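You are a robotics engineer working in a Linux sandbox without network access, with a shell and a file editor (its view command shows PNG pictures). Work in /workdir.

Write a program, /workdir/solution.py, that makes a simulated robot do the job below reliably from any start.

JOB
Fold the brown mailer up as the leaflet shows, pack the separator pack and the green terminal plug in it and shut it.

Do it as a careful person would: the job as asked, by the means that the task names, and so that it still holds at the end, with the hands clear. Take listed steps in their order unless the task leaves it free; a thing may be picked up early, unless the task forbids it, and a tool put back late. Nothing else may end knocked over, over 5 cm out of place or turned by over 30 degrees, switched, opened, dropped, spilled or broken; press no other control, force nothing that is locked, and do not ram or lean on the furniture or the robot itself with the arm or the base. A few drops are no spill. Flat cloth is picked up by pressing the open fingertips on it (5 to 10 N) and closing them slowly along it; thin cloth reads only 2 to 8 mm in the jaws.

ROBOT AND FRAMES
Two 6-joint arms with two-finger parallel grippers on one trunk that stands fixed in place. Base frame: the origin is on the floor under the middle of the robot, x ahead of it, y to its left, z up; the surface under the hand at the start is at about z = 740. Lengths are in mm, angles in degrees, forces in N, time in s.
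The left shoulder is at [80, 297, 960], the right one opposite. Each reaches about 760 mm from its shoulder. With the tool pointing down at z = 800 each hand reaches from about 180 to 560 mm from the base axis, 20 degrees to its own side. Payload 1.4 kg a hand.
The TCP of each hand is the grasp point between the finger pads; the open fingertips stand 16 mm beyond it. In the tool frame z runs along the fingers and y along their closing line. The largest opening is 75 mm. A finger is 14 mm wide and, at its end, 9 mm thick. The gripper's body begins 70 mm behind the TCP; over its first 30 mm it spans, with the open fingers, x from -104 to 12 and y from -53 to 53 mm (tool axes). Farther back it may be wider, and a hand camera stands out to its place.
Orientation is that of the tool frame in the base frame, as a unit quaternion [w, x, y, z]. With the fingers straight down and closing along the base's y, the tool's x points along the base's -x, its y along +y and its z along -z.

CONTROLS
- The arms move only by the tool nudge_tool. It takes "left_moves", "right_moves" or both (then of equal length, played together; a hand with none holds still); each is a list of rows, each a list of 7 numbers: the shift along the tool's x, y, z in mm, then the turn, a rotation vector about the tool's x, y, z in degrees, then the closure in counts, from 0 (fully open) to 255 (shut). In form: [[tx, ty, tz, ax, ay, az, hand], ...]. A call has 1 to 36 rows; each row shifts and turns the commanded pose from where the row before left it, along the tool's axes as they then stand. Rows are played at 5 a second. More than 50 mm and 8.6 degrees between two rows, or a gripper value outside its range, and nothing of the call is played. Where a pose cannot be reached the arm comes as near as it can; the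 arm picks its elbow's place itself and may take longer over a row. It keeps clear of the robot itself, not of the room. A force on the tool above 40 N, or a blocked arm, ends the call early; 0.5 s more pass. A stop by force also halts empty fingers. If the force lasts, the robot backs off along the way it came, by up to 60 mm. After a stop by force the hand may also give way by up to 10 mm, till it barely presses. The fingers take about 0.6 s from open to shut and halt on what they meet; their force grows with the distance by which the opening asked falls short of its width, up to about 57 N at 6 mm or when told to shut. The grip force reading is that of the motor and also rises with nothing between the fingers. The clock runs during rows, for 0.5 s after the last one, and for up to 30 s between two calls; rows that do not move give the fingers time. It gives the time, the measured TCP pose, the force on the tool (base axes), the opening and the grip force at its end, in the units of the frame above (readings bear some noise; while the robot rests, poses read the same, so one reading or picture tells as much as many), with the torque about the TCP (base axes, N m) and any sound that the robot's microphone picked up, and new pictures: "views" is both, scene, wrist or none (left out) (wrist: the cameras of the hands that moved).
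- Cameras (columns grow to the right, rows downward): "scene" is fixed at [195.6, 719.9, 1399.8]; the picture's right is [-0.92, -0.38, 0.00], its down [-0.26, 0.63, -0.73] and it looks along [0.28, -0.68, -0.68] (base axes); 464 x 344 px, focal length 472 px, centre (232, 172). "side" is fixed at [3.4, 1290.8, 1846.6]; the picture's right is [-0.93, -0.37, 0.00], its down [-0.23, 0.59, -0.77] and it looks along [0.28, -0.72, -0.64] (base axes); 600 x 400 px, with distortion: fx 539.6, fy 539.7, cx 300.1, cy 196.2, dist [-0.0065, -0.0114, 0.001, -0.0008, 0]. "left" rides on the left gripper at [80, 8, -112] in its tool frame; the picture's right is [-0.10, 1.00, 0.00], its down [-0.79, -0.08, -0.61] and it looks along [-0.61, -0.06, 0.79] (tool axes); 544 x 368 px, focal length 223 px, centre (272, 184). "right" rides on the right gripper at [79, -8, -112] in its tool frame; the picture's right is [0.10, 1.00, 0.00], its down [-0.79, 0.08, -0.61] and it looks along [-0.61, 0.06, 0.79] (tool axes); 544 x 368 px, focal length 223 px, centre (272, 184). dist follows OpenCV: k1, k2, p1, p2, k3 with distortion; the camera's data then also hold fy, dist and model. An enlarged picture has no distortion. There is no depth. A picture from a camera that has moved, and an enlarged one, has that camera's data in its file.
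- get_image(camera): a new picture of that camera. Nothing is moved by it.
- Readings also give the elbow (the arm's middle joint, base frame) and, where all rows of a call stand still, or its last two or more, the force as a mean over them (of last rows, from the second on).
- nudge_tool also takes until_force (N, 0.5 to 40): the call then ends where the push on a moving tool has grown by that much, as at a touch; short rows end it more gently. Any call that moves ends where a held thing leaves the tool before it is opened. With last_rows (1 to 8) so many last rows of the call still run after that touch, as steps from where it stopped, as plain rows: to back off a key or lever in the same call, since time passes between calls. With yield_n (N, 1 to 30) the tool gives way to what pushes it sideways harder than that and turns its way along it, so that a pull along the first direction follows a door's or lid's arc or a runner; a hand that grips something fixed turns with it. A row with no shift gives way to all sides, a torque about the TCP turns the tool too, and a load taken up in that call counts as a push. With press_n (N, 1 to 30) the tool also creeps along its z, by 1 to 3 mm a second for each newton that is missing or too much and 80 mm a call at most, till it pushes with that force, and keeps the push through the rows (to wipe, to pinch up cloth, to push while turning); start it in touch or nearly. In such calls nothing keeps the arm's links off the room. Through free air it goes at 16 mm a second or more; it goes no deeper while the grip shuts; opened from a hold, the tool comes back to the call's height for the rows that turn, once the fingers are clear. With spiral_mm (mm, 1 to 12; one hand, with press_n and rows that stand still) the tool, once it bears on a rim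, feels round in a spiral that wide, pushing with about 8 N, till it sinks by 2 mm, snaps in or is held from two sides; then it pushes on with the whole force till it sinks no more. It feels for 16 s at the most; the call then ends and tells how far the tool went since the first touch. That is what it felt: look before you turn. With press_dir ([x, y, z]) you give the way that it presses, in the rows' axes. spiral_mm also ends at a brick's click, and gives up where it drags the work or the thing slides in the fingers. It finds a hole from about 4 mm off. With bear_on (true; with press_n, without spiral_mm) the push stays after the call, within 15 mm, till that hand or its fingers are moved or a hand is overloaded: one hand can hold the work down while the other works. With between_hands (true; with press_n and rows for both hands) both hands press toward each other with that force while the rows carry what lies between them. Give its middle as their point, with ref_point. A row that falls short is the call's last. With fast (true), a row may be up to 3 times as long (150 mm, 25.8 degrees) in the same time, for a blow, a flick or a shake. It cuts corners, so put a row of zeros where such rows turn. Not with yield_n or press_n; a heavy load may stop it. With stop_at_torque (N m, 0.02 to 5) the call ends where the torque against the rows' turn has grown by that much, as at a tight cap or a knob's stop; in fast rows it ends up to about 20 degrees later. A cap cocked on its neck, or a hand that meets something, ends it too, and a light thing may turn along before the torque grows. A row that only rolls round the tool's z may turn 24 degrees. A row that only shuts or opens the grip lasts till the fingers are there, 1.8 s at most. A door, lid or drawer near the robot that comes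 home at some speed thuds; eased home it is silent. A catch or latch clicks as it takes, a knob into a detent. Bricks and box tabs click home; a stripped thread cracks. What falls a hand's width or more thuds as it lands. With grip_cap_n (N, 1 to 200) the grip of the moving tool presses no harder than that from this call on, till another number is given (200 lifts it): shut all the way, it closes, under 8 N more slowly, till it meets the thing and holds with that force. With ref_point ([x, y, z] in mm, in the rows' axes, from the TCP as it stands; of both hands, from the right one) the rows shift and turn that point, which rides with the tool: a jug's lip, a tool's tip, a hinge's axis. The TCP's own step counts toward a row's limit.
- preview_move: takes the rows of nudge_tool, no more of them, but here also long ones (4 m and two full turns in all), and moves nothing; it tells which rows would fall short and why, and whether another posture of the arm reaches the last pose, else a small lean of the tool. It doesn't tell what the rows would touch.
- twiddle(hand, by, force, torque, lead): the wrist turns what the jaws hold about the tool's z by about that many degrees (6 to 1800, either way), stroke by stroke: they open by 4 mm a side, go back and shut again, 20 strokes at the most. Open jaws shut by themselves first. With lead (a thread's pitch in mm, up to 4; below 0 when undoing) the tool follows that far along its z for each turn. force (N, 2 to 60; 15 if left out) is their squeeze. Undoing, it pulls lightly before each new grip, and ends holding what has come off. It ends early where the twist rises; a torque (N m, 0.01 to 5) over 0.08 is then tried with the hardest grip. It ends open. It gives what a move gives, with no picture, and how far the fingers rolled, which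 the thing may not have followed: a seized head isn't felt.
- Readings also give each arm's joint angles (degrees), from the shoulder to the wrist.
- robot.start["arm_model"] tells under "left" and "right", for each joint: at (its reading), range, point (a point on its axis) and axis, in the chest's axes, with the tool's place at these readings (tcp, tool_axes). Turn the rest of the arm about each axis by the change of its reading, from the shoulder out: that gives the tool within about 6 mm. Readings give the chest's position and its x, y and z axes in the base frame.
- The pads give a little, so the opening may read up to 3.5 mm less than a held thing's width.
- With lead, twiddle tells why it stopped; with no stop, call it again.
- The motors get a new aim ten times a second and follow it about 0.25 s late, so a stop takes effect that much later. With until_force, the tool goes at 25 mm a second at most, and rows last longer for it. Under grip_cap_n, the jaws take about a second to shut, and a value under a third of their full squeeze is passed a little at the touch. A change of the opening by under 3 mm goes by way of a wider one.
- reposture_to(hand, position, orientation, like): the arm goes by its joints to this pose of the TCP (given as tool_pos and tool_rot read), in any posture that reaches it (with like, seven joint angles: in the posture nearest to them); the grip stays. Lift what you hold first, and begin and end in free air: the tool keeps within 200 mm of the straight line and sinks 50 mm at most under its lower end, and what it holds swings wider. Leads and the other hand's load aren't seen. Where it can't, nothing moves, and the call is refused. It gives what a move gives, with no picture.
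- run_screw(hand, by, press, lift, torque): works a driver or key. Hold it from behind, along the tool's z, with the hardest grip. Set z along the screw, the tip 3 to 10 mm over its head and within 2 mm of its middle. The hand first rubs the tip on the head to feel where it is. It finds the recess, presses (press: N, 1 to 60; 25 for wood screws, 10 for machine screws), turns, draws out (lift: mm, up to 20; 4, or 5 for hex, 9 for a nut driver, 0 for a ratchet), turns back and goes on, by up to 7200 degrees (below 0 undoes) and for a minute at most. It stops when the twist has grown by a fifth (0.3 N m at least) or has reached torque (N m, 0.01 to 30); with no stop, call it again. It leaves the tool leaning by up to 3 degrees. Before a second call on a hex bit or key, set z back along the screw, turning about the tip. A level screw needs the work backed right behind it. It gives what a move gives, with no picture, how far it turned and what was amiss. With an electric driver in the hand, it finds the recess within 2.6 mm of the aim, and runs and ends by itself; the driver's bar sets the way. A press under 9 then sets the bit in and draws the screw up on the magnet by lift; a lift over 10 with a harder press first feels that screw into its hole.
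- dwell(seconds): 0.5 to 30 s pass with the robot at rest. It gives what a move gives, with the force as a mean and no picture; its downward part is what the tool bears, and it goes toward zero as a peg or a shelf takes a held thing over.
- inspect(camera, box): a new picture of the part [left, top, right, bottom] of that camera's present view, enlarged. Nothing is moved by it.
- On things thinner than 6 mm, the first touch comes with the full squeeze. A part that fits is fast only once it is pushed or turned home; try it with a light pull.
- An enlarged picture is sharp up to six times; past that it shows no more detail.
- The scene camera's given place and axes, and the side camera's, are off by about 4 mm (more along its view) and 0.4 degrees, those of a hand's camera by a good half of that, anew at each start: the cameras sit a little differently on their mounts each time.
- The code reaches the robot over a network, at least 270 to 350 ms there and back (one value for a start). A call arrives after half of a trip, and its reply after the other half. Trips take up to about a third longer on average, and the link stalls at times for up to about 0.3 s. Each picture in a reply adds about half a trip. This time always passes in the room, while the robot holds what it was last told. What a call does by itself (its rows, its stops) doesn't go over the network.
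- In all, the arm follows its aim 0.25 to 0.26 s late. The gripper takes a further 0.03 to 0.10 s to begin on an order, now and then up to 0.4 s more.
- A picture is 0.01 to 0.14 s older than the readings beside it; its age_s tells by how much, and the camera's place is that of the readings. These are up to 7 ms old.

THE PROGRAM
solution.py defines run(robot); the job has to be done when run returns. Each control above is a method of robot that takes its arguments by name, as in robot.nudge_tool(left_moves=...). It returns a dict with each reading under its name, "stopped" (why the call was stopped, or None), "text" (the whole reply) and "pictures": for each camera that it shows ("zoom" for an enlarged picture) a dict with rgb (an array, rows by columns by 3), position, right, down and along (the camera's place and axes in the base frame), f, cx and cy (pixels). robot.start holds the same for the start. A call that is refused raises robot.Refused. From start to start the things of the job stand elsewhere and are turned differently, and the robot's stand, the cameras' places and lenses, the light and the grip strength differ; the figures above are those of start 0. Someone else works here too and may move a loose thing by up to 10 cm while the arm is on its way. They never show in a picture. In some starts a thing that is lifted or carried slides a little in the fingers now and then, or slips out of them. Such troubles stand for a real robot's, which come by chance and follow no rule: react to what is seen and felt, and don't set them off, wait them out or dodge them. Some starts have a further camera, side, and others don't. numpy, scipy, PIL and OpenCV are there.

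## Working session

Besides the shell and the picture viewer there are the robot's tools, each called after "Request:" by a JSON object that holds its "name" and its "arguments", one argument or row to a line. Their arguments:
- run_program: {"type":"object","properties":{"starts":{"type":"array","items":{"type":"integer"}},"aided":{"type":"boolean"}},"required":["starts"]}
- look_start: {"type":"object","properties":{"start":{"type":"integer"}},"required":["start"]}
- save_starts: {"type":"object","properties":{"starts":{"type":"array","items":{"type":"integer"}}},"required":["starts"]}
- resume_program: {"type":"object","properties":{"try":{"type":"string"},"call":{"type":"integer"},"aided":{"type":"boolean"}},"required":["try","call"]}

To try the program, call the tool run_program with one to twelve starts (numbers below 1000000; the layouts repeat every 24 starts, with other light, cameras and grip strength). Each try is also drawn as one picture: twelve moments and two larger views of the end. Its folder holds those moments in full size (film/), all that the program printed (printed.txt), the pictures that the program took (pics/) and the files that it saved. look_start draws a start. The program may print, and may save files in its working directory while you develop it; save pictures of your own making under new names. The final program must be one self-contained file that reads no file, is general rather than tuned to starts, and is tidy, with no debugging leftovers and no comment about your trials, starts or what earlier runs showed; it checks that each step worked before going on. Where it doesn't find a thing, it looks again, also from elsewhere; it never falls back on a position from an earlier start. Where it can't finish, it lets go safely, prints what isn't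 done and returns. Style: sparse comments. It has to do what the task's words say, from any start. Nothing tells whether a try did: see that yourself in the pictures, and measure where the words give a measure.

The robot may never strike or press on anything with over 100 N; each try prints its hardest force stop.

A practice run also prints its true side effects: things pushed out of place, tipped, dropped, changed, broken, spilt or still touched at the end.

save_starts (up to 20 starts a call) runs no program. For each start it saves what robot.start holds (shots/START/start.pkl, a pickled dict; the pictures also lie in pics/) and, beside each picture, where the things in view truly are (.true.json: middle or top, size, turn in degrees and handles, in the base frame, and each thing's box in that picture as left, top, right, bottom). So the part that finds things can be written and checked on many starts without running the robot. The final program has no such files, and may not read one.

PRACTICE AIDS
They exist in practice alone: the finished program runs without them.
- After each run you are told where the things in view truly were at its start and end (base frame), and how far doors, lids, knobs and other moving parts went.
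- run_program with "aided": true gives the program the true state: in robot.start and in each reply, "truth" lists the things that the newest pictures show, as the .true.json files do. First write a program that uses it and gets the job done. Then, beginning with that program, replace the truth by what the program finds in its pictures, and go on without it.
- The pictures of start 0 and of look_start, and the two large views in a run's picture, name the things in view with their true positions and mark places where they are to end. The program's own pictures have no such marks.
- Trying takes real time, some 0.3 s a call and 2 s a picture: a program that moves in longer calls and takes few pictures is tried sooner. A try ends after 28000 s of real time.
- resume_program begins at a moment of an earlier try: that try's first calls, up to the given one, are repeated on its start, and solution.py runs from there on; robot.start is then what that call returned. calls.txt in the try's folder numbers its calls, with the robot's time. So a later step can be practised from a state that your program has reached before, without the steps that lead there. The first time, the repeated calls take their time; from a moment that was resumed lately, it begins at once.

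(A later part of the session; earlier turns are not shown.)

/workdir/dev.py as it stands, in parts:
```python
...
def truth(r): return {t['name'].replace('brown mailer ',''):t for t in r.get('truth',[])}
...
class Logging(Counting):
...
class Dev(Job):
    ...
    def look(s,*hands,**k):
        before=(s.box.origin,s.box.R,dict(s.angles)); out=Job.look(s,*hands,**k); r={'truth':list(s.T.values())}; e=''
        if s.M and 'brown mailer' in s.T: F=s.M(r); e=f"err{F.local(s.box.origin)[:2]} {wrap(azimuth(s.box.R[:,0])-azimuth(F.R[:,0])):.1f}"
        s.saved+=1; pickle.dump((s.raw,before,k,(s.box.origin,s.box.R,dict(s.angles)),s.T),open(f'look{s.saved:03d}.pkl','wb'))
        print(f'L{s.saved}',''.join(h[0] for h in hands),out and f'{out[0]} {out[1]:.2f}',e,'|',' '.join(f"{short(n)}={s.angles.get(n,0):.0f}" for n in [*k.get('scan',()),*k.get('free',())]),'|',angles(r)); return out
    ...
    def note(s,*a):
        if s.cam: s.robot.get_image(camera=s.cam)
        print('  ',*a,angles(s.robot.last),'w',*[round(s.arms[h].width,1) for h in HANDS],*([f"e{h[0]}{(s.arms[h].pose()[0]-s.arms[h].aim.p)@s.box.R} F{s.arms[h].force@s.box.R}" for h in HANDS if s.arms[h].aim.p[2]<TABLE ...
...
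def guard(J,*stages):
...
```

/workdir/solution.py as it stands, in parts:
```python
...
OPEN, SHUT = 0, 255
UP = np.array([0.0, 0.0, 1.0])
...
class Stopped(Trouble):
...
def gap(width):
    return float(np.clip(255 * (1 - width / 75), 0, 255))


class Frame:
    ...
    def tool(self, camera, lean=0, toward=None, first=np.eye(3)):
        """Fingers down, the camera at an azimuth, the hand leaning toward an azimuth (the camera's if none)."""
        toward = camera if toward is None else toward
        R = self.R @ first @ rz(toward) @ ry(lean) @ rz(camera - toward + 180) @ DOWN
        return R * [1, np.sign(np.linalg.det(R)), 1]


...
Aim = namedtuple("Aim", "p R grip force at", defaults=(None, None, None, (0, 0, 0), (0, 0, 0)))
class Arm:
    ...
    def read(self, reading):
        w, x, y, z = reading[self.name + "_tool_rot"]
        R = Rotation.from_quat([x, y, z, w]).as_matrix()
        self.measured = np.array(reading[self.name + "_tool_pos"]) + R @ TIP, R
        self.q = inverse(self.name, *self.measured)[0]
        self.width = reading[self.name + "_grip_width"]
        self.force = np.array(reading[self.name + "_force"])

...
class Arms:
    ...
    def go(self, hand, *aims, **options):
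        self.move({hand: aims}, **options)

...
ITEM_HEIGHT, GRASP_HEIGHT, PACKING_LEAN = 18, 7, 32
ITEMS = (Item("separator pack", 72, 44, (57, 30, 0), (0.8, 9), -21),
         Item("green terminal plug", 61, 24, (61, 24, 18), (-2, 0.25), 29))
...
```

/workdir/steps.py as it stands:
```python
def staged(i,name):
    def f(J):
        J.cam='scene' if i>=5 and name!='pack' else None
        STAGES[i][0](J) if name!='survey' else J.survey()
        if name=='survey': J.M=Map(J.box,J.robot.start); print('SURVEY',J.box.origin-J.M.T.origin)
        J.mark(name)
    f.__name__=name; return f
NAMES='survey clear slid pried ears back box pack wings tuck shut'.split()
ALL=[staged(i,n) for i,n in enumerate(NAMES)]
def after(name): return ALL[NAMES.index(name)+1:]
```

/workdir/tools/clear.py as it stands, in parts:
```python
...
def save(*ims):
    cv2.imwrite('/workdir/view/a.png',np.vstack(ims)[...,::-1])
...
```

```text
truly, at the end (base frame, mm): brown mailer middle [483.0, -96.0, 741.0], turned -36.0 degrees; brown mailer inside top [486.0, -92.0, 742.0], turned -36.0 degrees; green terminal plug middle [503.0, -113.0, 751.0], turned 55.0 degrees; brown mailer left wall top middle [416.0, -46.0, 801.0], turned to 86.5 degrees (shut 90.0, open 0.0); brown mailer left lid wing middle [423.0, -51.0, 779.0], turned to 96.7 degrees (shut 90.0, open 0.0); brown mailer left outer wall middle [414.0, -45.0, 771.0], turned to 89.6 degrees (shut 90.0, open 0.0); brown mailer left inner wall middle [418.0, -48.0, 772.0], turned to 92.8 degrees (shut 90.0, open 0.0); brown mailer left back ear middle [434.0, -22.0, 770.0], turned to 89.5 degrees (shut 90.0, open 0.0); brown mailer left front ear middle [398.0, -70.0, 769.0], turned to 89.5 degrees (shut 90.0, open 0.0); brown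 mailer tuck flap middle [453.0, -137.0, 774.0], turned to 88.7 degrees (shut 90.0, open 0.0); brown mailer front wall middle [452.0, -138.0, 771.0], turned to 91.3 degrees (shut 90.0, open 0.0); brown mailer lid middle [484.0, -94.0, 801.0], turned to 90.9 degrees (shut 90.0, open 0.0); brown mailer right front ear middle [533.0, -169.0, 769.0], turned to 89.5 degrees (shut 90.0, open 0.0); brown mailer right wall top middle [551.0, -145.0, 801.0], turned to 84.9 degrees (shut 90.0, open 0.0); brown mailer right lid wing middle [543.0, -138.0, 779.0], turned to 99.7 degrees (shut 90.0, open 0.0); brown mailer right inner wall middle [549.0, -143.0, 772.0], turned to 94.3 degrees (shut 90.0, open 0.0)
truly, parts that move: brown mailer right inner wall turns from 90 (shut) to 0 (open) degrees: 0 at the start, -0.1 to 128.1 on the way, 94.3 at the end; brown mailer right wall top turns from 90 (shut) to 0 (open) degrees: 0 at the start, -1.1 to 88.3 on the way, 84.9 at the end; brown mailer right back ear turns from 90 (shut) to 0 (open) degrees: 0 at the start, 0 to 172 on the way, 89.5 at the end; brown mailer right outer wall turns from 90 (shut) to 0 (open) degrees: -0 at the start, -0.5 to 90.4 on the way, 89.6 at the end; brown mailer right lid wing turns from 90 (shut) to 0 (open) degrees: 0 at the start, 0 to 167 on the way, 99.7 at the end; brown mailer left inner wall turns from 90 (shut) to 0 (open) degrees: 0 at the start, -0.4 to 132.4 on the way, 92.8 at the end; brown mailer right front ear turns from 90 (shut) to 0 (open) degrees: -0 at the start, -11.9 to 161.8 on the way, 89.5 at the end; brown mailer left wall top turns from 90 (shut) to 0 (open) degrees: 0 at the start, 0 to 88.4 on the way, 86.5 at the end
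The mailer is folded, packed and shut.

start 140: the program ran to its end; ended at 1178 s after 792 calls; force stops 0; side effects: none; picture: runs/094_start140/film.png
truly, at the start (base frame, mm): brown mailer middle [335.0, 25.0, 741.0], turned -115.0 degrees; separator pack middle [410.0, 242.0, 750.0], turned 92.0 degrees; brown mailer inside top [339.0, 24.0, 742.0], turned -115.0 degrees; green terminal plug middle [443.0, -221.0, 749.0], turned 31.0 degrees; brown mailer right inner wall middle [260.0, -138.0, 741.0], turned to 0.0 degrees (shut 90.0, open 0.0); brown mailer left inner wall middle [411.0, 189.0, 741.0], turned to -0.0 degrees (shut 90.0, open 0.0); brown mailer right wall top middle [274.0, -109.0, 741.0], turned to 0.0 degrees (shut 90.0, open 0.0); brown mailer left front ear middle [306.0, 157.0, 741.0], turned to -0.0 degrees (shut 90.0, open 0.0); brown mailer left wall top middle [397.0, 160.0, 741.0], turned to -0.0 degrees (shut 90.0, open 0.0); brown mailer right back ear middle [365.0, -106.0, 741.0], turned to 0.0 degrees (shut 90.0, open 0.0); brown mailer right lid wing middle [446.0, -135.0, 741.0], turned to 0.0 degrees (shut 90.0, open 0.0); spare chain link middle [712.0, 583.0, 761.0], turned -5.0 degrees; brown mailer right outer wall middle [287.0, -80.0, 741.0], turned to -0.0 degrees (shut 90.0, open 0.0)
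truly, at the end (base frame, mm): brown mailer middle [464.0, -104.0, 741.0], turned -39.0 degrees; separator pack middle [442.0, -87.0, 751.0], turned -127.0 degrees; brown mailer inside top [466.0, -101.0, 742.0], turned -39.0 degrees; green terminal plug middle [481.0, -123.0, 751.0], turned 53.0 degrees; brown mailer left wall top middle [398.0, -52.0, 801.0], turned to 86.7 degrees (shut 90.0, open 0.0); brown mailer left lid wing middle [405.0, -57.0, 779.0], turned to 95.1 degrees (shut 90.0, open 0.0); brown mailer left outer wall middle [397.0, -51.0, 771.0], turned to 89.6 degrees (shut 90.0, open 0.0); brown mailer left inner wall middle [401.0, -54.0, 772.0], turned to 92.6 degrees (shut 90.0, open 0.0); brown mailer left back ear middle [417.0, -29.0, 770.0], turned to 89.5 degrees (shut 90.0, open 0.0); brown mailer left front ear middle [380.0, -75.0, 769.0], turned to 89.5 degrees (shut 90.0, open 0.0); brown mailer tuck flap middle [432.0, -144.0, 774.0], turned to 88.7 degrees (shut 90.0, open 0.0); brown mailer front wall middle [431.0, -146.0, 771.0], turned to 91.3 degrees (shut 90.0, open 0.0); brown mailer right front ear middle [511.0, -180.0, 769.0], turned to 89.5 degrees (shut 90.0, open 0.0); brown mailer lid middle [465.0, -103.0, 801.0], turned to 90.9 degrees (shut 90.0, open 0.0); brown mailer right wall top middle [529.0, -157.0, 801.0], turned to 85.5 degrees (shut 90.0, open 0.0); brown mailer right lid wing middle [523.0, -151.0, 779.0], turned to 94.7 degrees (shut 90.0, open 0.0)
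truly, parts that move: brown mailer right inner wall turns from 90 (shut) to 0 (open) degrees: 0 at the start, 0 to 129 on the way, 93.8 at the end; brown mailer left inner wall turns from 90 (shut) to 0 (open) degrees: -0 at the start, -0.3 to 131.8 on the way, 92.6 at the end; brown mailer right wall top turns from 90 (shut) to 0 (open) degrees: 0 at the start, 0 to 89.3 on the way, 85.5 at the end; brown mailer left front ear turns from 90 (shut) to 0 (open) degrees: -0 at the start, -10.3 to 172 on the way, 89.5 at the end; brown mailer left wall top turns from 90 (shut) to 0 (open) degrees: -0 at the start, -0 to 88.6 on the way, 86.7 at the end; brown mailer right back ear turns from 90 (shut) to 0 (open) degrees: 0 at the start, 0 to 172 on the way, 89.5 at the end; brown mailer right lid wing turns from 90 (shut) to 0 (open) degrees: 0 at the start, 0 to 164.2 on the way, 94.7 at the end; brown mailer right outer wall turns from 90 (shut) to 0 (open) degrees: -0 at the start, -0.5 to 90.4 on the way, 89.6 at the end
The mailer is folded, packed and shut.

start 141: the program ran to its end; ended at 1253 s after 872 calls; force stops 0; side effects: none; picture: runs/094_start141/film.png
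truly, at the start (base frame, mm): brown mailer middle [473.0, -40.0, 741.0], turned -157.0 degrees; separator pack middle [456.0, 230.0, 749.0], turned 46.0 degrees; brown mailer inside top [475.0, -44.0, 742.0], turned -157.0 degrees; green terminal plug middle [451.0, -345.0, 749.0], turned -5.0 degrees; brown mailer right front ear middle [343.0, -5.0, 741.0], turned to -0.0 degrees (shut 90.0, open 0.0); brown mailer front wall middle [441.0, 37.0, 741.0], turned to 0.0 degrees (shut 90.0, open 0.0); brown mailer right outer wall middle [366.0, -84.0, 741.0], turned to -0.0 degrees (shut 90.0, open 0.0); brown mailer right inner wall middle [307.0, -109.0, 741.0], turned to 0.0 degrees (shut 90.0, open 0.0); brown mailer right wall top middle [336.0, -97.0, 741.0], turned to 0.0 degrees (shut 90.0, open 0.0); brown mailer right back ear middle [406.0, -157.0, 741.0], turned to 0.0 degrees (shut 90.0, open 0.0); brown mailer left front ear middle [540.0, 77.0, 741.0], turned to -0.0 degrees (shut 90.0, open 0.0); brown mailer right lid wing middle [445.0, -233.0, 741.0], turned to 0.0 degrees (shut 90.0, open 0.0); brown mailer back wall middle [505.0, -117.0, 741.0], turned to -0.0 degrees (shut 90.0, open 0.0); brown mailer left outer wall middle [580.0, 4.0, 741.0], turned to -0.0 degrees (shut 90.0, open 0.0); brown mailer lid middle [537.0, -193.0, 741.0], turned to -0.0 degrees (shut 90.0, open 0.0); brown mailer left wall top middle [610.0, 17.0, 741.0], turned to 0.0 degrees (shut 90.0, open 0.0)
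truly, at the end (base frame, mm): brown mailer middle [471.0, -87.0, 741.0], turned -35.0 degrees; separator pack middle [450.0, -75.0, 751.0], turned 54.0 degrees; brown mailer inside top [473.0, -83.0, 742.0], turned -35.0 degrees; green terminal plug middle [491.0, -103.0, 751.0], turned 57.0 degrees; brown mailer left wall top middle [402.0, -39.0, 801.0], turned to 85.8 degrees (shut 90.0, open 0.0); brown mailer left lid wing middle [408.0, -43.0, 778.0], turned to 91.9 degrees (shut 90.0, open 0.0); brown mailer left outer wall middle [400.0, -38.0, 771.0], turned to 89.6 degrees (shut 90.0, open 0.0); brown mailer left inner wall middle [404.0, -41.0, 772.0], turned to 93.5 degrees (shut 90.0, open 0.0); brown mailer tuck flap middle [442.0, -129.0, 773.0], turned to 88.6 degrees (shut 90.0, open 0.0); brown mailer front wall middle [441.0, -130.0, 771.0], turned to 91.0 degrees (shut 90.0, open 0.0); brown mailer left back ear middle [419.0, -14.0, 770.0], turned to 89.5 degrees (shut 90.0, open 0.0); brown mailer left front ear middle [385.0, -64.0, 769.0], turned to 89.5 degrees (shut 90.0, open 0.0); brown mailer right front ear middle [523.0, -159.0, 769.0], turned to 89.5 degrees (shut 90.0, open 0.0); brown mailer right wall top middle [540.0, -134.0, 801.0], turned to 85.5 degrees (shut 90.0, open 0.0); brown mailer lid middle [472.0, -85.0, 801.0], turned to 91.0 degrees (shut 90.0, open 0.0); brown mailer right lid wing middle [533.0, -129.0, 778.0], turned to 97.0 degrees (shut 90.0, open 0.0)
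truly, parts that move: brown mailer right front ear turns from 90 (shut) to 0 (open) degrees: -0 at the start, -10.3 to 157.6 on the way, 89.5 at the end; brown mailer front wall turns from 90 (shut) to 0 (open) degrees: 0 at the start, 0 to 146 on the way, 91 at the end; brown mailer right outer wall turns from 90 (shut) to 0 (open) degrees: -0 at the start, -0.4 to 90.4 on the way, 89.6 at the end; brown mailer right inner wall turns from 90 (shut) to 0 (open) degrees: 0 at the start, 0 to 129.4 on the way, 93.8 at the end; brown mailer right wall top turns from 90 (shut) to 0 (open) degrees: 0 at the start, -0.7 to 88.2 on the way, 85.5 at the end; brown mailer right back ear turns from 90 (shut) to 0 (open) degrees: 0 at the start, 0 to 172 on the way, 89.5 at the end; brown mailer left front ear turns from 90 (shut) to 0 (open) degrees: -0 at the start, -10.3 to 168.9 on the way, 89.5 at the end; brown mailer right lid wing turns from 90 (shut) to 0 (open) degrees: 0 at the start, -0.4 to 163 on the way, 97 at the end
The mailer is folded, packed and shut.

start 142: the program ran to its end; ended at 1184 s after 798 calls; force stops 0; side effects: none; picture: runs/094_start142/film.png
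truly, at the start (base frame, mm): brown mailer middle [365.0, -53.0, 741.0], turned -98.0 degrees; separator pack middle [488.0, 231.0, 749.0], turned 111.0 degrees; brown mailer inside top [369.0, -54.0, 742.0], turned -98.0 degrees; green terminal plug middle [605.0, -225.0, 749.0], turned -74.0 degrees; brown mailer right inner wall middle [340.0, -231.0, 741.0], turned to 0.0 degrees (shut 90.0, open 0.0); brown mailer right wall top middle [345.0, -200.0, 741.0], turned to 0.0 degrees (shut 90.0, open 0.0); brown mailer right outer wall middle [349.0, -168.0, 741.0], turned to -0.0 degrees (shut 90.0, open 0.0); brown mailer right front ear middle [269.0, -148.0, 741.0], turned to -0.0 degrees (shut 90.0, open 0.0); brown mailer left inner wall middle [389.0, 125.0, 741.0], turned to 0.0 degrees (shut 90.0, open 0.0); brown mailer right back ear middle [431.0, -170.0, 741.0], turned to 0.0 degrees (shut 90.0, open 0.0)
truly, at the end (base frame, mm): brown mailer middle [483.0, -77.0, 741.0], turned -35.0 degrees; separator pack middle [457.0, -65.0, 751.0], turned -127.0 degrees; brown mailer inside top [486.0, -74.0, 742.0], turned -35.0 degrees; green terminal plug middle [504.0, -97.0, 751.0], turned 57.0 degrees; brown mailer left wall top middle [415.0, -29.0, 801.0], turned to 86.2 degrees (shut 90.0, open 0.0); brown mailer left lid wing middle [421.0, -32.0, 778.0], turned to 91.1 degrees (shut 90.0, open 0.0); brown mailer left outer wall middle [413.0, -28.0, 771.0], turned to 89.6 degrees (shut 90.0, open 0.0); brown mailer left inner wall middle [417.0, -31.0, 772.0], turned to 93.1 degrees (shut 90.0, open 0.0); brown mailer left back ear middle [433.0, -4.0, 770.0], turned to 89.5 degrees (shut 90.0, open 0.0); brown mailer left front ear middle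 [398.0, -53.0, 769.0], turned to 89.5 degrees (shut 90.0, open 0.0); brown mailer tuck flap middle [454.0, -119.0, 774.0], turned to 88.6 degrees (shut 90.0, open 0.0); brown mailer front wall middle [453.0, -120.0, 771.0], turned to 91.3 degrees (shut 90.0, open 0.0); brown mailer right front ear middle [535.0, -149.0, 769.0], turned to 89.5 degrees (shut 90.0, open 0.0); brown mailer lid middle [485.0, -76.0, 801.0], turned to 91.0 degrees (shut 90.0, open 0.0); brown mailer right wall top middle [552.0, -126.0, 801.0], turned to 84.2 degrees (shut 90.0, open 0.0); brown mailer right lid wing middle [546.0, -120.0, 779.0], turned to 95.5 degrees (shut 90.0, open 0.0)
truly, parts that move: brown mailer right inner wall turns from 90 (shut) to 0 (open) degrees: 0 at the start, -0.1 to 131.6 on the way, 95.1 at the end; brown mailer right wall top turns from 90 (shut) to 0 (open) degrees: 0 at the start, 0 to 87.3 on the way, 84.2 at the end; brown mailer right outer wall turns from 90 (shut) to 0 (open) degrees: -0 at the start, -0.2 to 90.4 on the way, 89.6 at the end; brown mailer right front ear turns from 90 (shut) to 0 (open) degrees: -0 at the start, -11.3 to 160 on the way, 89.5 at the end; brown mailer left inner wall turns from 90 (shut) to 0 (open) degrees: 0 at the start, -0.6 to 129.1 on the way, 93.1 at the end; brown mailer right back ear turns from 90 (shut) to 0 (open) degrees: 0 at the start, 0 to 172 on the way, 89.5 at the end; brown mailer left wall top turns from 90 (shut) to 0 (open) degrees: 0 at the start, 0 to 88.3 on the way, 86.2 at the end; brown mailer left outer wall turns from 90 (shut) to 0 (open) degrees: -0 at the start, -0.5 to 90.4 on the way, 89.6 at the end
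The mailer is folded, packed and shut.
```

```bash
cd /workdir && python3 -c "
from PIL import Image
import glob
m=Image.new('RGB',(1500,800))
for r,s in enumerate((138,139)):
    F=sorted(glob.glob(f'runs/094_start{s}/film/*.png'))[-3:]
    print(F)
    for c,f in enumerate(F): m.paste(Image.open(f).crop((70,0,570,400)),(500*c,400*r))
m.save('view/b138.png')
"
```

```text
['runs/094_start138/film/09_887s.png', 'runs/094_start138/film/10_1087s.png', 'runs/094_start138/film/11_1225s.png']
['runs/094_start139/film/09_932s.png', 'runs/094_start139/film/10_1107s.png', 'runs/094_start139/film/11_1264s.png']
```

View /workdir/view/b138.png

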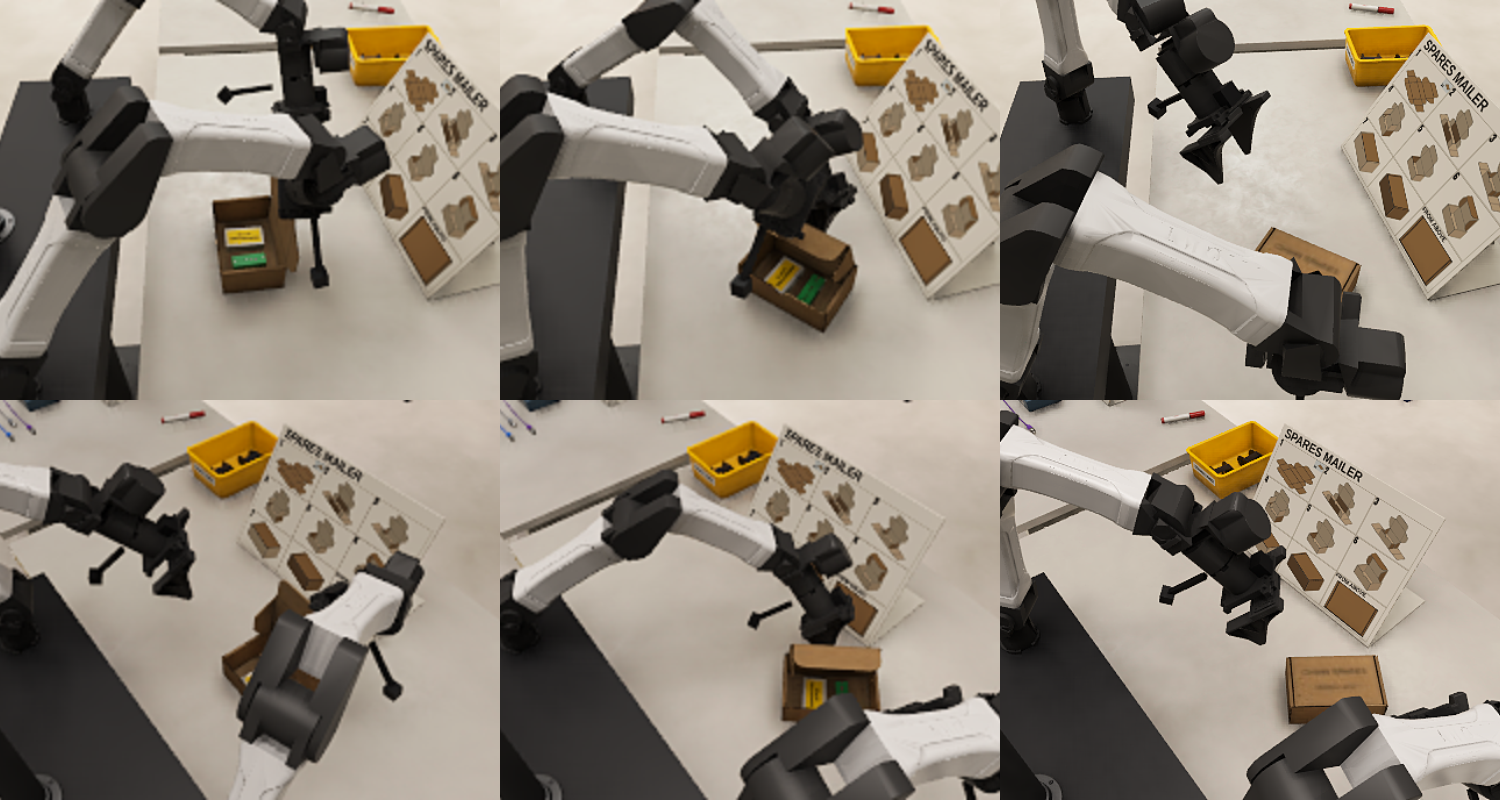

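```bash
cd /workdir && cat drv2.py; echo ----; cat drv3.py; echo ----; cat drv4.py; echo ----; grep -l "left the tool" runs/*/log.txt | wc -l; for f in $(grep -l "left the tool" runs/*/log.txt); do awk -v f=$f '/^MARK/{m=$2} /left the tool/{print f, m}' $f; done | awk '{print $2}' | sort | uniq -c; grep -h "SOUND" runs/*/log.txt | sed 's/SOUND [0-9]*//' | sort | uniq -c
```

```text
exec(open('/workdir/dev.py').read())
exec(open('/workdir/crowd.py').read())
def run(robot):
    J=devjob(robot); guard(J,*ALL)
----
exec(open('/workdir/dev.py').read())
GRIPS=LOCKING_GRIPS
class Sab(Dev):
    n=0
    def roll_side(s,hand,**k):
        s.n=0; return Dev.roll_side(s,hand,**k)
    def note(s,*a):
        if a and a[0]=='narrow':
            s.n+=1; globals()['LOCKING_GRIPS']=() if s.n==1 else GRIPS
        Dev.note(s,*a)
def run(robot):
    J=Sab(Logging(robot)); J.robot.last=robot.start; guard(J,*ALL)
----
exec(open('/workdir/dev.py').read())
class Sab(Dev):
    def pry(s,hand,name,along,lean,enough):
        Dev.pry(s,hand,name,along,lean,enough)
        if 'inner' in name and s.sab:
            arms=s.arms
            def over(*a,**k): return astride(*hinge_of(s.box,hand,name,along),270,lean,*a,**k)
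            arms.go(hand,over(z=15),over(z=9),over(z=5),step=15,wait=1)
            arms.go(hand,over(press=15,share=.3),wait=1)
            arms.go(hand,*[over(w,r,grip=gap(w),press=15) for w,r in ((70,5),(66,12),(62,18),(56,24),(48,28),(40,30),(32,30),(s.sab,30))],wait=4,slippery=True,grip_cap_n=200)
            s.note('SAB')
            arms.go(hand,*[over(75,25,press=6)]*3,over(75,20,z=30),over(z=65),wait=2,slippery=True)
            s.look(hand,scan={name:(0,90)})
def run(robot):
    J=Sab(Logging(robot)); J.robot.last=robot.start
    m=truth(robot.start)['brown mailer']['centre']
    J.sab={473:26,311:32,347:22}.get(round(m[0]),0)
    guard(J,*ALL[:7])
----
74
      7 
    139 back
      3 lfear
      1 survey
    138     heard: click, click
```

```bash
cd /workdir && for f in $(grep -l "left the tool" runs/*/log.txt); do awk -v f=$f '/^MARK/{m=$2} /left the tool/&&m=="survey"{print f; print}' $f; done | cut -c1-200; grep -h -E "^   (separator pack|green terminal plug) -?[0-9]" runs/0[89]*/log.txt | sed 's/ (\[.*//' | awk '{n=$1; k=NF; print n,$(k-3),$(k-2),$(k-1),$k}' | python3 -c "
import sys,numpy as np
D={}
for l in sys.stdin:
    a=l.split(); D.setdefault(a[0],[]).append(list(map(float,a[1:])))
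for k,v in D.items():
    v=np.array(v); c=np.c_[(v[:,0]+v[:,1])/2,(v[:,2]+v[:,3])/2,v[:,1]-v[:,0]]; ok=abs(c[:,0])<100; print(k,len(v),ok.sum(),c[ok].mean(0),c[ok].std(0),c[ok].min(0),c[ok].max(0))
"
```

```text
runs/091_start114/log.txt
   STOP 59 stopped in row 1 (left hand): the held thing left the tool; the commanded pose is now the measured one
separator 64 63 [-21.82539683  -0.3015873   46.12698413] [1.58404428 3.04794972 0.93421835] [-26.   -7.5  44. ] [-18.   8.  50.]
green 70 63 [26.03968254  1.76984127 25.50793651] [1.85442754 2.1340501  0.55984737] [21.5 -2.5 24. ] [30.5  6.5 27. ]
```

```bash
cd /workdir && sed -n 1,24p runs/091_start114/log.txt | cut -c1-200; ls -d runs/*_start114 runs/*_start42 runs/*_start18 runs/*_start90; for f in runs/089_start114/log.txt; do sed -n 1,16p $f | cut -c1-160; done; grep -n -E "^   green terminal plug -?[0-9]{3}|^   separator pack -?[0-9]{3}" runs/0[89]*/log.txt | cut -c1-120
```

```text
   ITEM 1 separ [ 449.  315.  750. -180.] 3
   ITEM 1 green [ 551. -166.  749.   94.] 0
   survey {'left': 9, 'right': 9} ([347, 98, 741], -65, 0)  w 74.5 75.1
SURVEY [ 8.4 -7.7  0. ]
MARK survey call 36 t 36.6
   separator pack (array([-0.3,  2.9,  0. ]), np.float64(0.18010606213622346)) ([347, 98, 741], -65, 0)  w 74.5 75.1
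   separator pack (array([ 2.2, -0.4,  0. ]), np.float64(-0.8512469767981097)) ([347, 98, 741], -65, 0)  w 74.5 75.1
   ITEM 55 separ [449. 317. 750. 180.] 3
   gripped 43.6 [-1.8  0.3  5.1] ([347, 98, 741], -65, 0)  w 43.6 75.1
   ITEM 57 separ [ 377.  395.  749. -177.] 0
   STOP 59 stopped in row 1 (left hand): the held thing left the tool; the commanded pose is now the measured one
   green terminal plug (array([6. , 0.8, 0. ]), np.float64(1.8444885009779057)) ([347, 98, 741], -65, 0)  w 17.8 75.1
   green terminal plug (array([ 1.2, -0.2,  0. ]), np.float64(0.23143608143393168)) ([347, 98, 741], -65, 0)  w 17.8 75.1
   gripped 23.0 [-0.4  0.5  6.1] ([347, 98, 741], -65, 0)  w 17.8 23.0
   ITEM 84 green [ 379. -385.  765.    0.] 1
   ITEM 90 green [ 380. -386.  749.   -1.] 1
MARK clear call 97 t 110.2
F err[ 0.1 -1.2] 0.1 pred [-0.1  1.2] -0 at [354.4  89.8] -66
F err[-0.1 -0.7] 0.0 pred [ 0.2 -0.5] 0 at [354.8  90.2] -66
   r (138+60j) (121-58j) -116 [118.5 -59.9   0.6] [-1.7  6.9 -1.2] ([287, 117, 741], -91, 0)  w 17.8 0.2
F err[0.2 2. ] -0.4 pred [15.3 -3.9] 3 at [296.7 109.8] -93
F err[-0.9 -2.1] -0.4 pred [1. 4.] -0 at [292.7 111.1] -93
   l (-138+60j) (-57+83j) 35 [-52.7  83.5   2.7] [-2.7 -4.9  2.9] ([294, 27, 741], -88, 0)  w 0.0 0.2
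F err[-1.2 -3. ] -0.6 pred [-12.    3.3] -8 at [298.5  21.2] -89
runs/082_start42
runs/088_start114
runs/089_start114
runs/090_start90
runs/091_start114
   ITEM 1 separ [ 449.  315.  750. -180.] 3
   ITEM 1 green [ 551. -166.  749.   94.] 0
   survey {'left': 9, 'right': 9} ([347, 98, 741], -65, 0)  w 74.5 75.1
SURVEY [ 8.1 -7.4  0. ]
MARK survey call 36 t 36.5
   separator pack (array([-0.8,  2.1,  0. ]), np.float64(0.23781394588139987)) ([347, 98, 741], -65, 0)  w 74.5 75.1
   separator pack (array([1.9, 0.4, 0. ]), np.float64(0.04254012902782315)) ([347, 98, 741], -65, 0)  w 74.5 75.1
   ITEM 55 separ [449. 317. 750. 180.] 3
   gripped 43.2 [ 0.7 -0.6  6.5] ([347, 98, 741], -65, 0)  w 43.2 75.1
   ITEM 57 separ [ 369.  402.  766. -177.] 4
   ITEM 63 separ [ 371.  401.  750. -178.] 3
   green terminal plug (array([8., 3., 0.]), np.float64(0.23359799984010834)) ([347, 98, 741], -65, 0)  w 75.0 75.1
   green terminal plug (array([ 0.7, -0.5,  0. ]), np.float64(0.17994813518609237)) ([347, 98, 741], -65, 0)  w 75.0 75.1
   ITEM 86 green [ 546. -166.  749.   95.] 0
   gripped 23.1 [-1.9  4.4  5.4] ([347, 98, 741], -65, 0)  w 75.0 23.1
   ITEM 88 green [ 377. -385.  764.    1.] 1
runs/082_start36/log.txt:99:   green terminal plug 376.0 402.0 -46.0 16.0 ([379, 1, 741], -88, 0) riw=94 rwt=86 w 75.2 7
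runs/084_start62/log.txt:122:   green terminal plug 378.0 403.0 -42.0 19.0 ([394, -1, 741], -90, 0)  w 75.2 74.9
runs/087_start36/log.txt:109:   green terminal plug 376.0 402.0 -53.0 9.0 ([381, 2, 741], -88, 0)  w 74.8 75.0
runs/088_start108/log.txt:102:   green terminal plug 375.0 401.0 -53.0 9.0 ([383, -1, 741], -88, 0) riw=94 rwt=86 w 75.1
runs/088_start110/log.txt:107:   green terminal plug 376.0 401.0 -39.0 22.0 ([395, -1, 741], -90, 0)  w 75.1 75.0
runs/089_start110/log.txt:115:   green terminal plug 376.0 402.0 -39.0 23.0 ([394, 0, 741], -89, 0)  w 75.0 75.0
runs/089_start62/log.txt:130:   green terminal plug 377.0 402.0 -43.0 19.0 ([392, -2, 741], -89, 0) riw=94 rwt=85 w 74.9
runs/092_start120/log.txt:99:   separator pack -413.0 -368.0 -53.0 19.0 ([401, -11, 741], -93, 0) riw=94 w 75.2 74.7ls: cannot access 'runs/*_start18': No such file or directory
```

```bash
cd /workdir && cat > drv5.py <<'E'
exec(open('/workdir/dev.py').read())
class Sab(Dev):
    def put_in(s,item,hand):
        if not (s.sab and item is ITEMS[s.sab[0]]): return Dev.put_in(s,item,hand)
        (_,x,z),s.sab=s.sab,None
        arms,side=s.arms,s.box.side(hand)
        arms.go(hand,Aim(arms[hand].aim.p+16*UP),Aim(side(220,-25,30),s.box.tool(270,PACKING_LEAN)),wait=2)
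        s.look(hand,free=["back wall","lid"]); side=s.box.side(hand)
        arms.go(hand,*([Aim(side(170,-25,92))] if x<170 else []),Aim(side(x,-20,z)),wait=1)
        arms.go(hand,Aim(grip=gap(arms[hand].width+14)),wait=2,grip_cap_n=200)
        arms.go(hand,Aim(grip=SHUT),wait=3,grip_cap_n=30)
        s.robot.get_image(camera='scene'); s.note('DROPPED',item.name,x,z)
        raise Stopped('the held thing left the tool')
def run(robot):
    J=Sab(Logging(robot)); J.robot.last=robot.start
    m=truth(robot.start)['brown mailer']['centre']
    J.sab={403:(0,195,60),434:(0,130,92),353:(0,95,92),442:(0,70,92),440:(0,35,90),
           408:(1,195,60),430:(1,115,92),404:(1,90,92),311:(1,72,92),349:(1,45,90)}.get(round(m[0]))
    print(J.sab)
    guard(J,*(ALL if J.sab[1]<100 else ALL[:8]))
E
cp drv5.py solution.py
```

```text
(no output)
```

Request:
{"name": "run_program", "arguments": {
  "starts": [0,1,3,4,6,8,10,12,13,14],
  "aided": true
}}

```text
start 0: the program ran to its end; ended at 905 s after 645 calls; force stops 0; side effects: none; picture: runs/095_start0/film.png
truly, at the start (base frame, mm): brown mailer middle [403.0, 155.0, 741.0], turned -104.0 degrees; separator pack middle [547.0, 253.0, 751.0], turned -73.0 degrees; brown mailer inside top [407.0, 154.0, 742.0], turned -104.0 degrees; green terminal plug middle [335.0, -138.0, 749.0], turned 96.0 degrees; brown mailer right inner wall middle [360.0, -19.0, 741.0], turned to 0.0 degrees (shut 90.0, open 0.0); brown mailer right front ear middle [298.0, 71.0, 741.0], turned to -0.0 degrees (shut 90.0, open 0.0); brown mailer right wall top middle [367.0, 11.0, 741.0], turned to 0.0 degrees (shut 90.0, open 0.0); brown mailer right outer wall middle [375.0, 43.0, 741.0], turned to -0.0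 degrees (shut 90.0, open 0.0); brown mailer left front ear middle [350.0, 279.0, 741.0], turned to -0.0 degrees (shut 90.0, open 0.0); brown mailer front wall middle [323.0, 175.0, 741.0], turned to 0.0 degrees (shut 90.0, open 0.0); brown mailer right back ear middle [457.0, 32.0, 741.0], turned to 0.0 degrees (shut 90.0, open 0.0); brown mailer left outer wall middle [432.0, 268.0, 741.0], turned to 0.0 degrees (shut 90.0, open 0.0); brown mailer left wall top middle [440.0, 299.0, 741.0], turned to 0.0 degrees (shut 90.0, open 0.0); brown mailer left inner wall middle [447.0, 330.0, 741.0], turned to 0.0 degrees (shut 90.0, open 0.0); brown mailer left back ear middle [509.0, 239.0, 741.0], turned to -0.0 degrees (shut 90.0, open 0.0); brown mailer back wall middle [485.0, 135.0, 741.0], turned to -0.0 degrees (shut 90.0, open 0.0)
truly, at the end (base frame, mm): brown mailer middle [399.0, -16.0, 741.0], turned -90.0 degrees; separator pack middle [400.0, 9.0, 751.0], turned -1.0 degrees; brown mailer inside top [403.0, -16.0, 742.0], turned -90.0 degrees; green terminal plug middle [394.0, -43.0, 751.0], turned 2.0 degrees; brown mailer right lid wing middle [460.0, -116.0, 854.0], turned to 0.7 degrees (shut 90.0, open 0.0); brown mailer right wall top middle [399.0, -100.0, 801.0], turned to 87.8 degrees (shut 90.0, open 0.0); brown mailer right front ear middle [368.0, -100.0, 771.0], turned to 89.4 degrees (shut 90.0, open 0.0); brown mailer right outer wall middle [400.0, -102.0, 771.0], turned to 89.5 degrees (shut 90.0, open 0.0); brown mailer right inner wall middle [399.0, -97.0, 772.0], turned to 92.0 degrees (shut 90.0, open 0.0); brown mailer tuck flap middle [465.0, -16.0, 932.0], turned to 0.0 degrees (shut 90.0, open 0.0); brown mailer right back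 ear middle [431.0, -100.0, 771.0], turned to 89.5 degrees (shut 90.0, open 0.0); brown mailer left lid wing middle [459.0, 84.0, 854.0], turned to -0.1 degrees (shut 90.0, open 0.0); brown mailer lid middle [459.0, -16.0, 853.0], turned to -1.1 degrees (shut 90.0, open 0.0); brown mailer left wall top middle [398.0, 68.0, 801.0], turned to 87.6 degrees (shut 90.0, open 0.0); brown mailer left front ear middle [367.0, 67.0, 771.0], turned to 89.4 degrees (shut 90.0, open 0.0); brown mailer left outer wall middle [398.0, 70.0, 771.0], turned to 89.5 degrees (shut 90.0, open 0.0)
truly, parts that move: brown mailer right inner wall turns from 90 (shut) to 0 (open) degrees: 0 at the start, 0 to 128.9 on the way, 92 at the end; brown mailer right front ear turns from 90 (shut) to 0 (open) degrees: -0 at the start, -9.2 to 159.5 on the way, 89.4 at the end; brown mailer right wall top turns from 90 (shut) to 0 (open) degrees: 0 at the start, 0 to 88.7 on the way, 87.8 at the end; brown mailer right outer wall turns from 90 (shut) to 0 (open) degrees: -0 at the start, -1.2 to 90.4 on the way, 89.5 at the end; brown mailer left front ear turns from 90 (shut) to 0 (open) degrees: -0 at the start, -9.2 to 172 on the way, 89.4 at the end; brown mailer front wall turns from 90 (shut) to 0 (open) degrees: 0 at the start, 0 to 145.5 on the way, 86.7 at the end; brown mailer right back ear turns from 90 (shut) to 0 (open) degrees: 0 at the start, 0 to 172 on the way, 89.5 at the end; brown mailer left outer wall turns from 90 (shut) to 0 (open) degrees: 0 at the start, -0.4 to 90.5 on the way, 89.5 at the end
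(0, 195, 60)
END

start 1: the program ran to its end; ended at 819 s after 583 calls; force stops 0; side effects: none; picture: runs/095_start1/film.png
truly, at the start (base frame, mm): brown mailer middle [434.0, -81.0, 741.0], turned -86.0 degrees; separator pack middle [439.0, 273.0, 749.0], turned 173.0 degrees; brown mailer inside top [438.0, -81.0, 742.0], turned -86.0 degrees; green terminal plug middle [620.0, -382.0, 749.0], turned 138.0 degrees; brown mailer left front ear middle [345.0, 19.0, 741.0], turned to -0.0 degrees (shut 90.0, open 0.0); brown mailer left inner wall middle [421.0, 98.0, 741.0], turned to 0.0 degrees (shut 90.0, open 0.0); brown mailer left wall top middle [423.0, 67.0, 741.0], turned to 0.0 degrees (shut 90.0, open 0.0); brown mailer left outer wall middle [426.0, 35.0, 741.0], turned to -0.0 degrees (shut 90.0, open 0.0); brown mailer front wall middle [351.0, -87.0, 741.0], turned to 0.0 degrees (shut 90.0, open 0.0); brown mailer left back ear middle [508.0, 32.0, 741.0], turned to 0.0 degrees (shut 90.0, open 0.0); brown mailer right front ear middle [361.0, -194.0, 741.0], turned to -0.0 degrees (shut 90.0, open 0.0); brown mailer back wall middle [518.0, -75.0, 741.0], turned to -0.0 degrees (shut 90.0, open 0.0); brown mailer right inner wall middle [448.0, -261.0, 741.0], turned to 0.0 degrees (shut 90.0, open 0.0); brown mailer right outer wall middle [443.0, -197.0, 741.0], turned to -0.0 degrees (shut 90.0, open 0.0); brown mailer left lid wing middle [593.0, 31.0, 741.0], turned to 0.0 degrees (shut 90.0, open 0.0); brown mailer right wall top middle [445.0, -229.0, 741.0], turned to 0.0 degrees (shut 90.0, open 0.0)
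truly, at the end (base frame, mm): brown mailer middle [436.0, -12.0, 741.0], turned -82.0 degrees; separator pack middle [428.0, 15.0, 751.0], turned -176.0 degrees; brown mailer inside top [440.0, -11.0, 742.0], turned -82.0 degrees; green terminal plug middle [438.0, -40.0, 751.0], turned -171.0 degrees; brown mailer right lid wing middle [509.0, -102.0, 854.0], turned to 0.2 degrees (shut 90.0, open 0.0); brown mailer right wall top middle [447.0, -95.0, 801.0], turned to 86.4 degrees (shut 90.0, open 0.0); brown mailer right front ear middle [416.0, -99.0, 770.0], turned to 89.5 degrees (shut 90.0, open 0.0); brown mailer right outer wall middle [447.0, -97.0, 771.0], turned to 89.5 degrees (shut 90.0, open 0.0); brown mailer right inner wall middle [447.0, -92.0, 772.0], turned to 93.2 degrees (shut 90.0, open 0.0); brown mailer tuck flap middle [500.0, -3.0, 932.0], turned to -0.0 degrees (shut 90.0, open 0.0); brown mailer right back ear middle [478.0, -90.0, 770.0], turned to 89.5 degrees (shut 90.0, open 0.0); brown mailer lid middle [495.0, -3.0, 853.0], turned to -1.2 degrees (shut 90.0, open 0.0); brown mailer front wall middle [381.0, -19.0, 771.0], turned to 87.2 degrees (shut 90.0, open 0.0); brown mailer left lid wing middle [482.0, 96.0, 854.0], turned to -1.4 degrees (shut 90.0, open 0.0); brown mailer left wall top middle [424.0, 71.0, 801.0], turned to 86.4 degrees (shut 90.0, open 0.0); brown mailer left front ear middle [393.0, 67.0, 770.0], turned to 89.5 degrees (shut 90.0, open 0.0)
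truly, parts that move: brown mailer left front ear turns from 90 (shut) to 0 (open) degrees: -0 at the start, -10.6 to 166.5 on the way, 89.5 at the end; brown mailer left inner wall turns from 90 (shut) to 0 (open) degrees: 0 at the start, -0.4 to 127.6 on the way, 92.9 at the end; brown mailer left wall top turns from 90 (shut) to 0 (open) degrees: 0 at the start, 0 to 88 on the way, 86.4 at the end; brown mailer left outer wall turns from 90 (shut) to 0 (open) degrees: -0 at the start, -0.2 to 90.4 on the way, 89.5 at the end; brown mailer front wall turns from 90 (shut) to 0 (open) degrees: 0 at the start, 0 to 146.2 on the way, 87.2 at the end; brown mailer left back ear turns from 90 (shut) to 0 (open) degrees: 0 at the start, 0 to 171.7 on the way, 89.5 at the end; brown mailer right front ear turns from 90 (shut) to 0 (open) degrees: -0 at the start, -10.6 to 156.8 on the way, 89.5 at the end; brown mailer back wall turns from 90 (shut) to 0 (open) degrees: -0 at the start, -0.8 to 91.8 on the way, 87.4 at the end
(0, 130, 92)
END

start 3: the program ran to its end; ended at 864 s after 609 calls; force stops 0; side effects: none; picture: runs/095_start3/film.png
truly, at the start (base frame, mm): brown mailer middle [353.0, -88.0, 741.0], turned -74.0 degrees; separator pack middle [385.0, 239.0, 749.0], turned -57.0 degrees; brown mailer inside top [357.0, -86.0, 742.0], turned -74.0 degrees; green terminal plug middle [540.0, -348.0, 749.0], turned -56.0 degrees; brown mailer left inner wall middle [303.0, 86.0, 741.0], turned to 0.0 degrees (shut 90.0, open 0.0); brown mailer left wall top middle [312.0, 55.0, 741.0], turned to 0.0 degrees (shut 90.0, open 0.0); brown mailer left outer wall middle [321.0, 24.0, 741.0], turned to -0.0 degrees (shut 90.0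, open 0.0); brown mailer left front ear middle [245.0, -7.0, 741.0], turned to -0.0 degrees (shut 90.0, open 0.0); brown mailer left back ear middle [402.0, 38.0, 741.0], turned to 0.0 degrees (shut 90.0, open 0.0); brown mailer front wall middle [273.0, -110.0, 741.0], turned to 0.0 degrees (shut 90.0, open 0.0); brown mailer back wall middle [433.0, -64.0, 741.0], turned to -0.0 degrees (shut 90.0, open 0.0); brown mailer left lid wing middle [486.0, 55.0, 741.0], turned to 0.0 degrees (shut 90.0, open 0.0); brown mailer lid middle [512.0, -42.0, 741.0], turned to -0.0 degrees (shut 90.0, open 0.0); brown mailer right front ear middle [304.0, -213.0, 741.0], turned to -0.0 degrees (shut 90.0, open 0.0); brown mailer right outer wall middle [385.0, -199.0, 741.0], turned to -0.0 degrees (shut 90.0, open 0.0); brown mailer right back ear middle [461.0, -168.0, 741.0], turned to 0.0 degrees (shut 90.0, open 0.0)
truly, at the end (base frame, mm): brown mailer middle [405.0, -9.0, 741.0], turned -91.0 degrees; separator pack middle [389.0, 143.0, 749.0], turned -5.0 degrees; brown mailer inside top [409.0, -9.0, 742.0], turned -91.0 degrees; green terminal plug middle [389.0, -396.0, 749.0], turned -2.0 degrees; brown mailer right lid wing middle [461.0, -110.0, 854.0], turned to 0.6 degrees (shut 90.0, open 0.0); brown mailer left lid wing middle [466.0, 89.0, 854.0], turned to -0.3 degrees (shut 90.0, open 0.0); brown mailer right wall top middle [403.0, -93.0, 801.0], turned to 86.1 degrees (shut 90.0, open 0.0); brown mailer left wall top middle [407.0, 75.0, 801.0], turned to 86.9 degrees (shut 90.0, open 0.0); brown mailer right front ear middle [372.0, -92.0, 770.0], turned to 89.5 degrees (shut 90.0, open 0.0); brown mailer tuck flap middle [468.0, -11.0, 932.0],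 turned to -0.0 degrees (shut 90.0, open 0.0); brown mailer left front ear middle [376.0, 75.0, 770.0], turned to 89.5 degrees (shut 90.0, open 0.0); brown mailer right outer wall middle [403.0, -95.0, 771.0], turned to 89.6 degrees (shut 90.0, open 0.0); brown mailer right inner wall middle [403.0, -90.0, 772.0], turned to 94.0 degrees (shut 90.0, open 0.0); brown mailer left outer wall middle [407.0, 77.0, 771.0], turned to 89.5 degrees (shut 90.0, open 0.0); brown mailer left inner wall middle [407.0, 72.0, 772.0], turned to 92.4 degrees (shut 90.0, open 0.0); brown mailer right back ear middle [434.0, -93.0, 770.0], turned to 89.5 degrees (shut 90.0, open 0.0)
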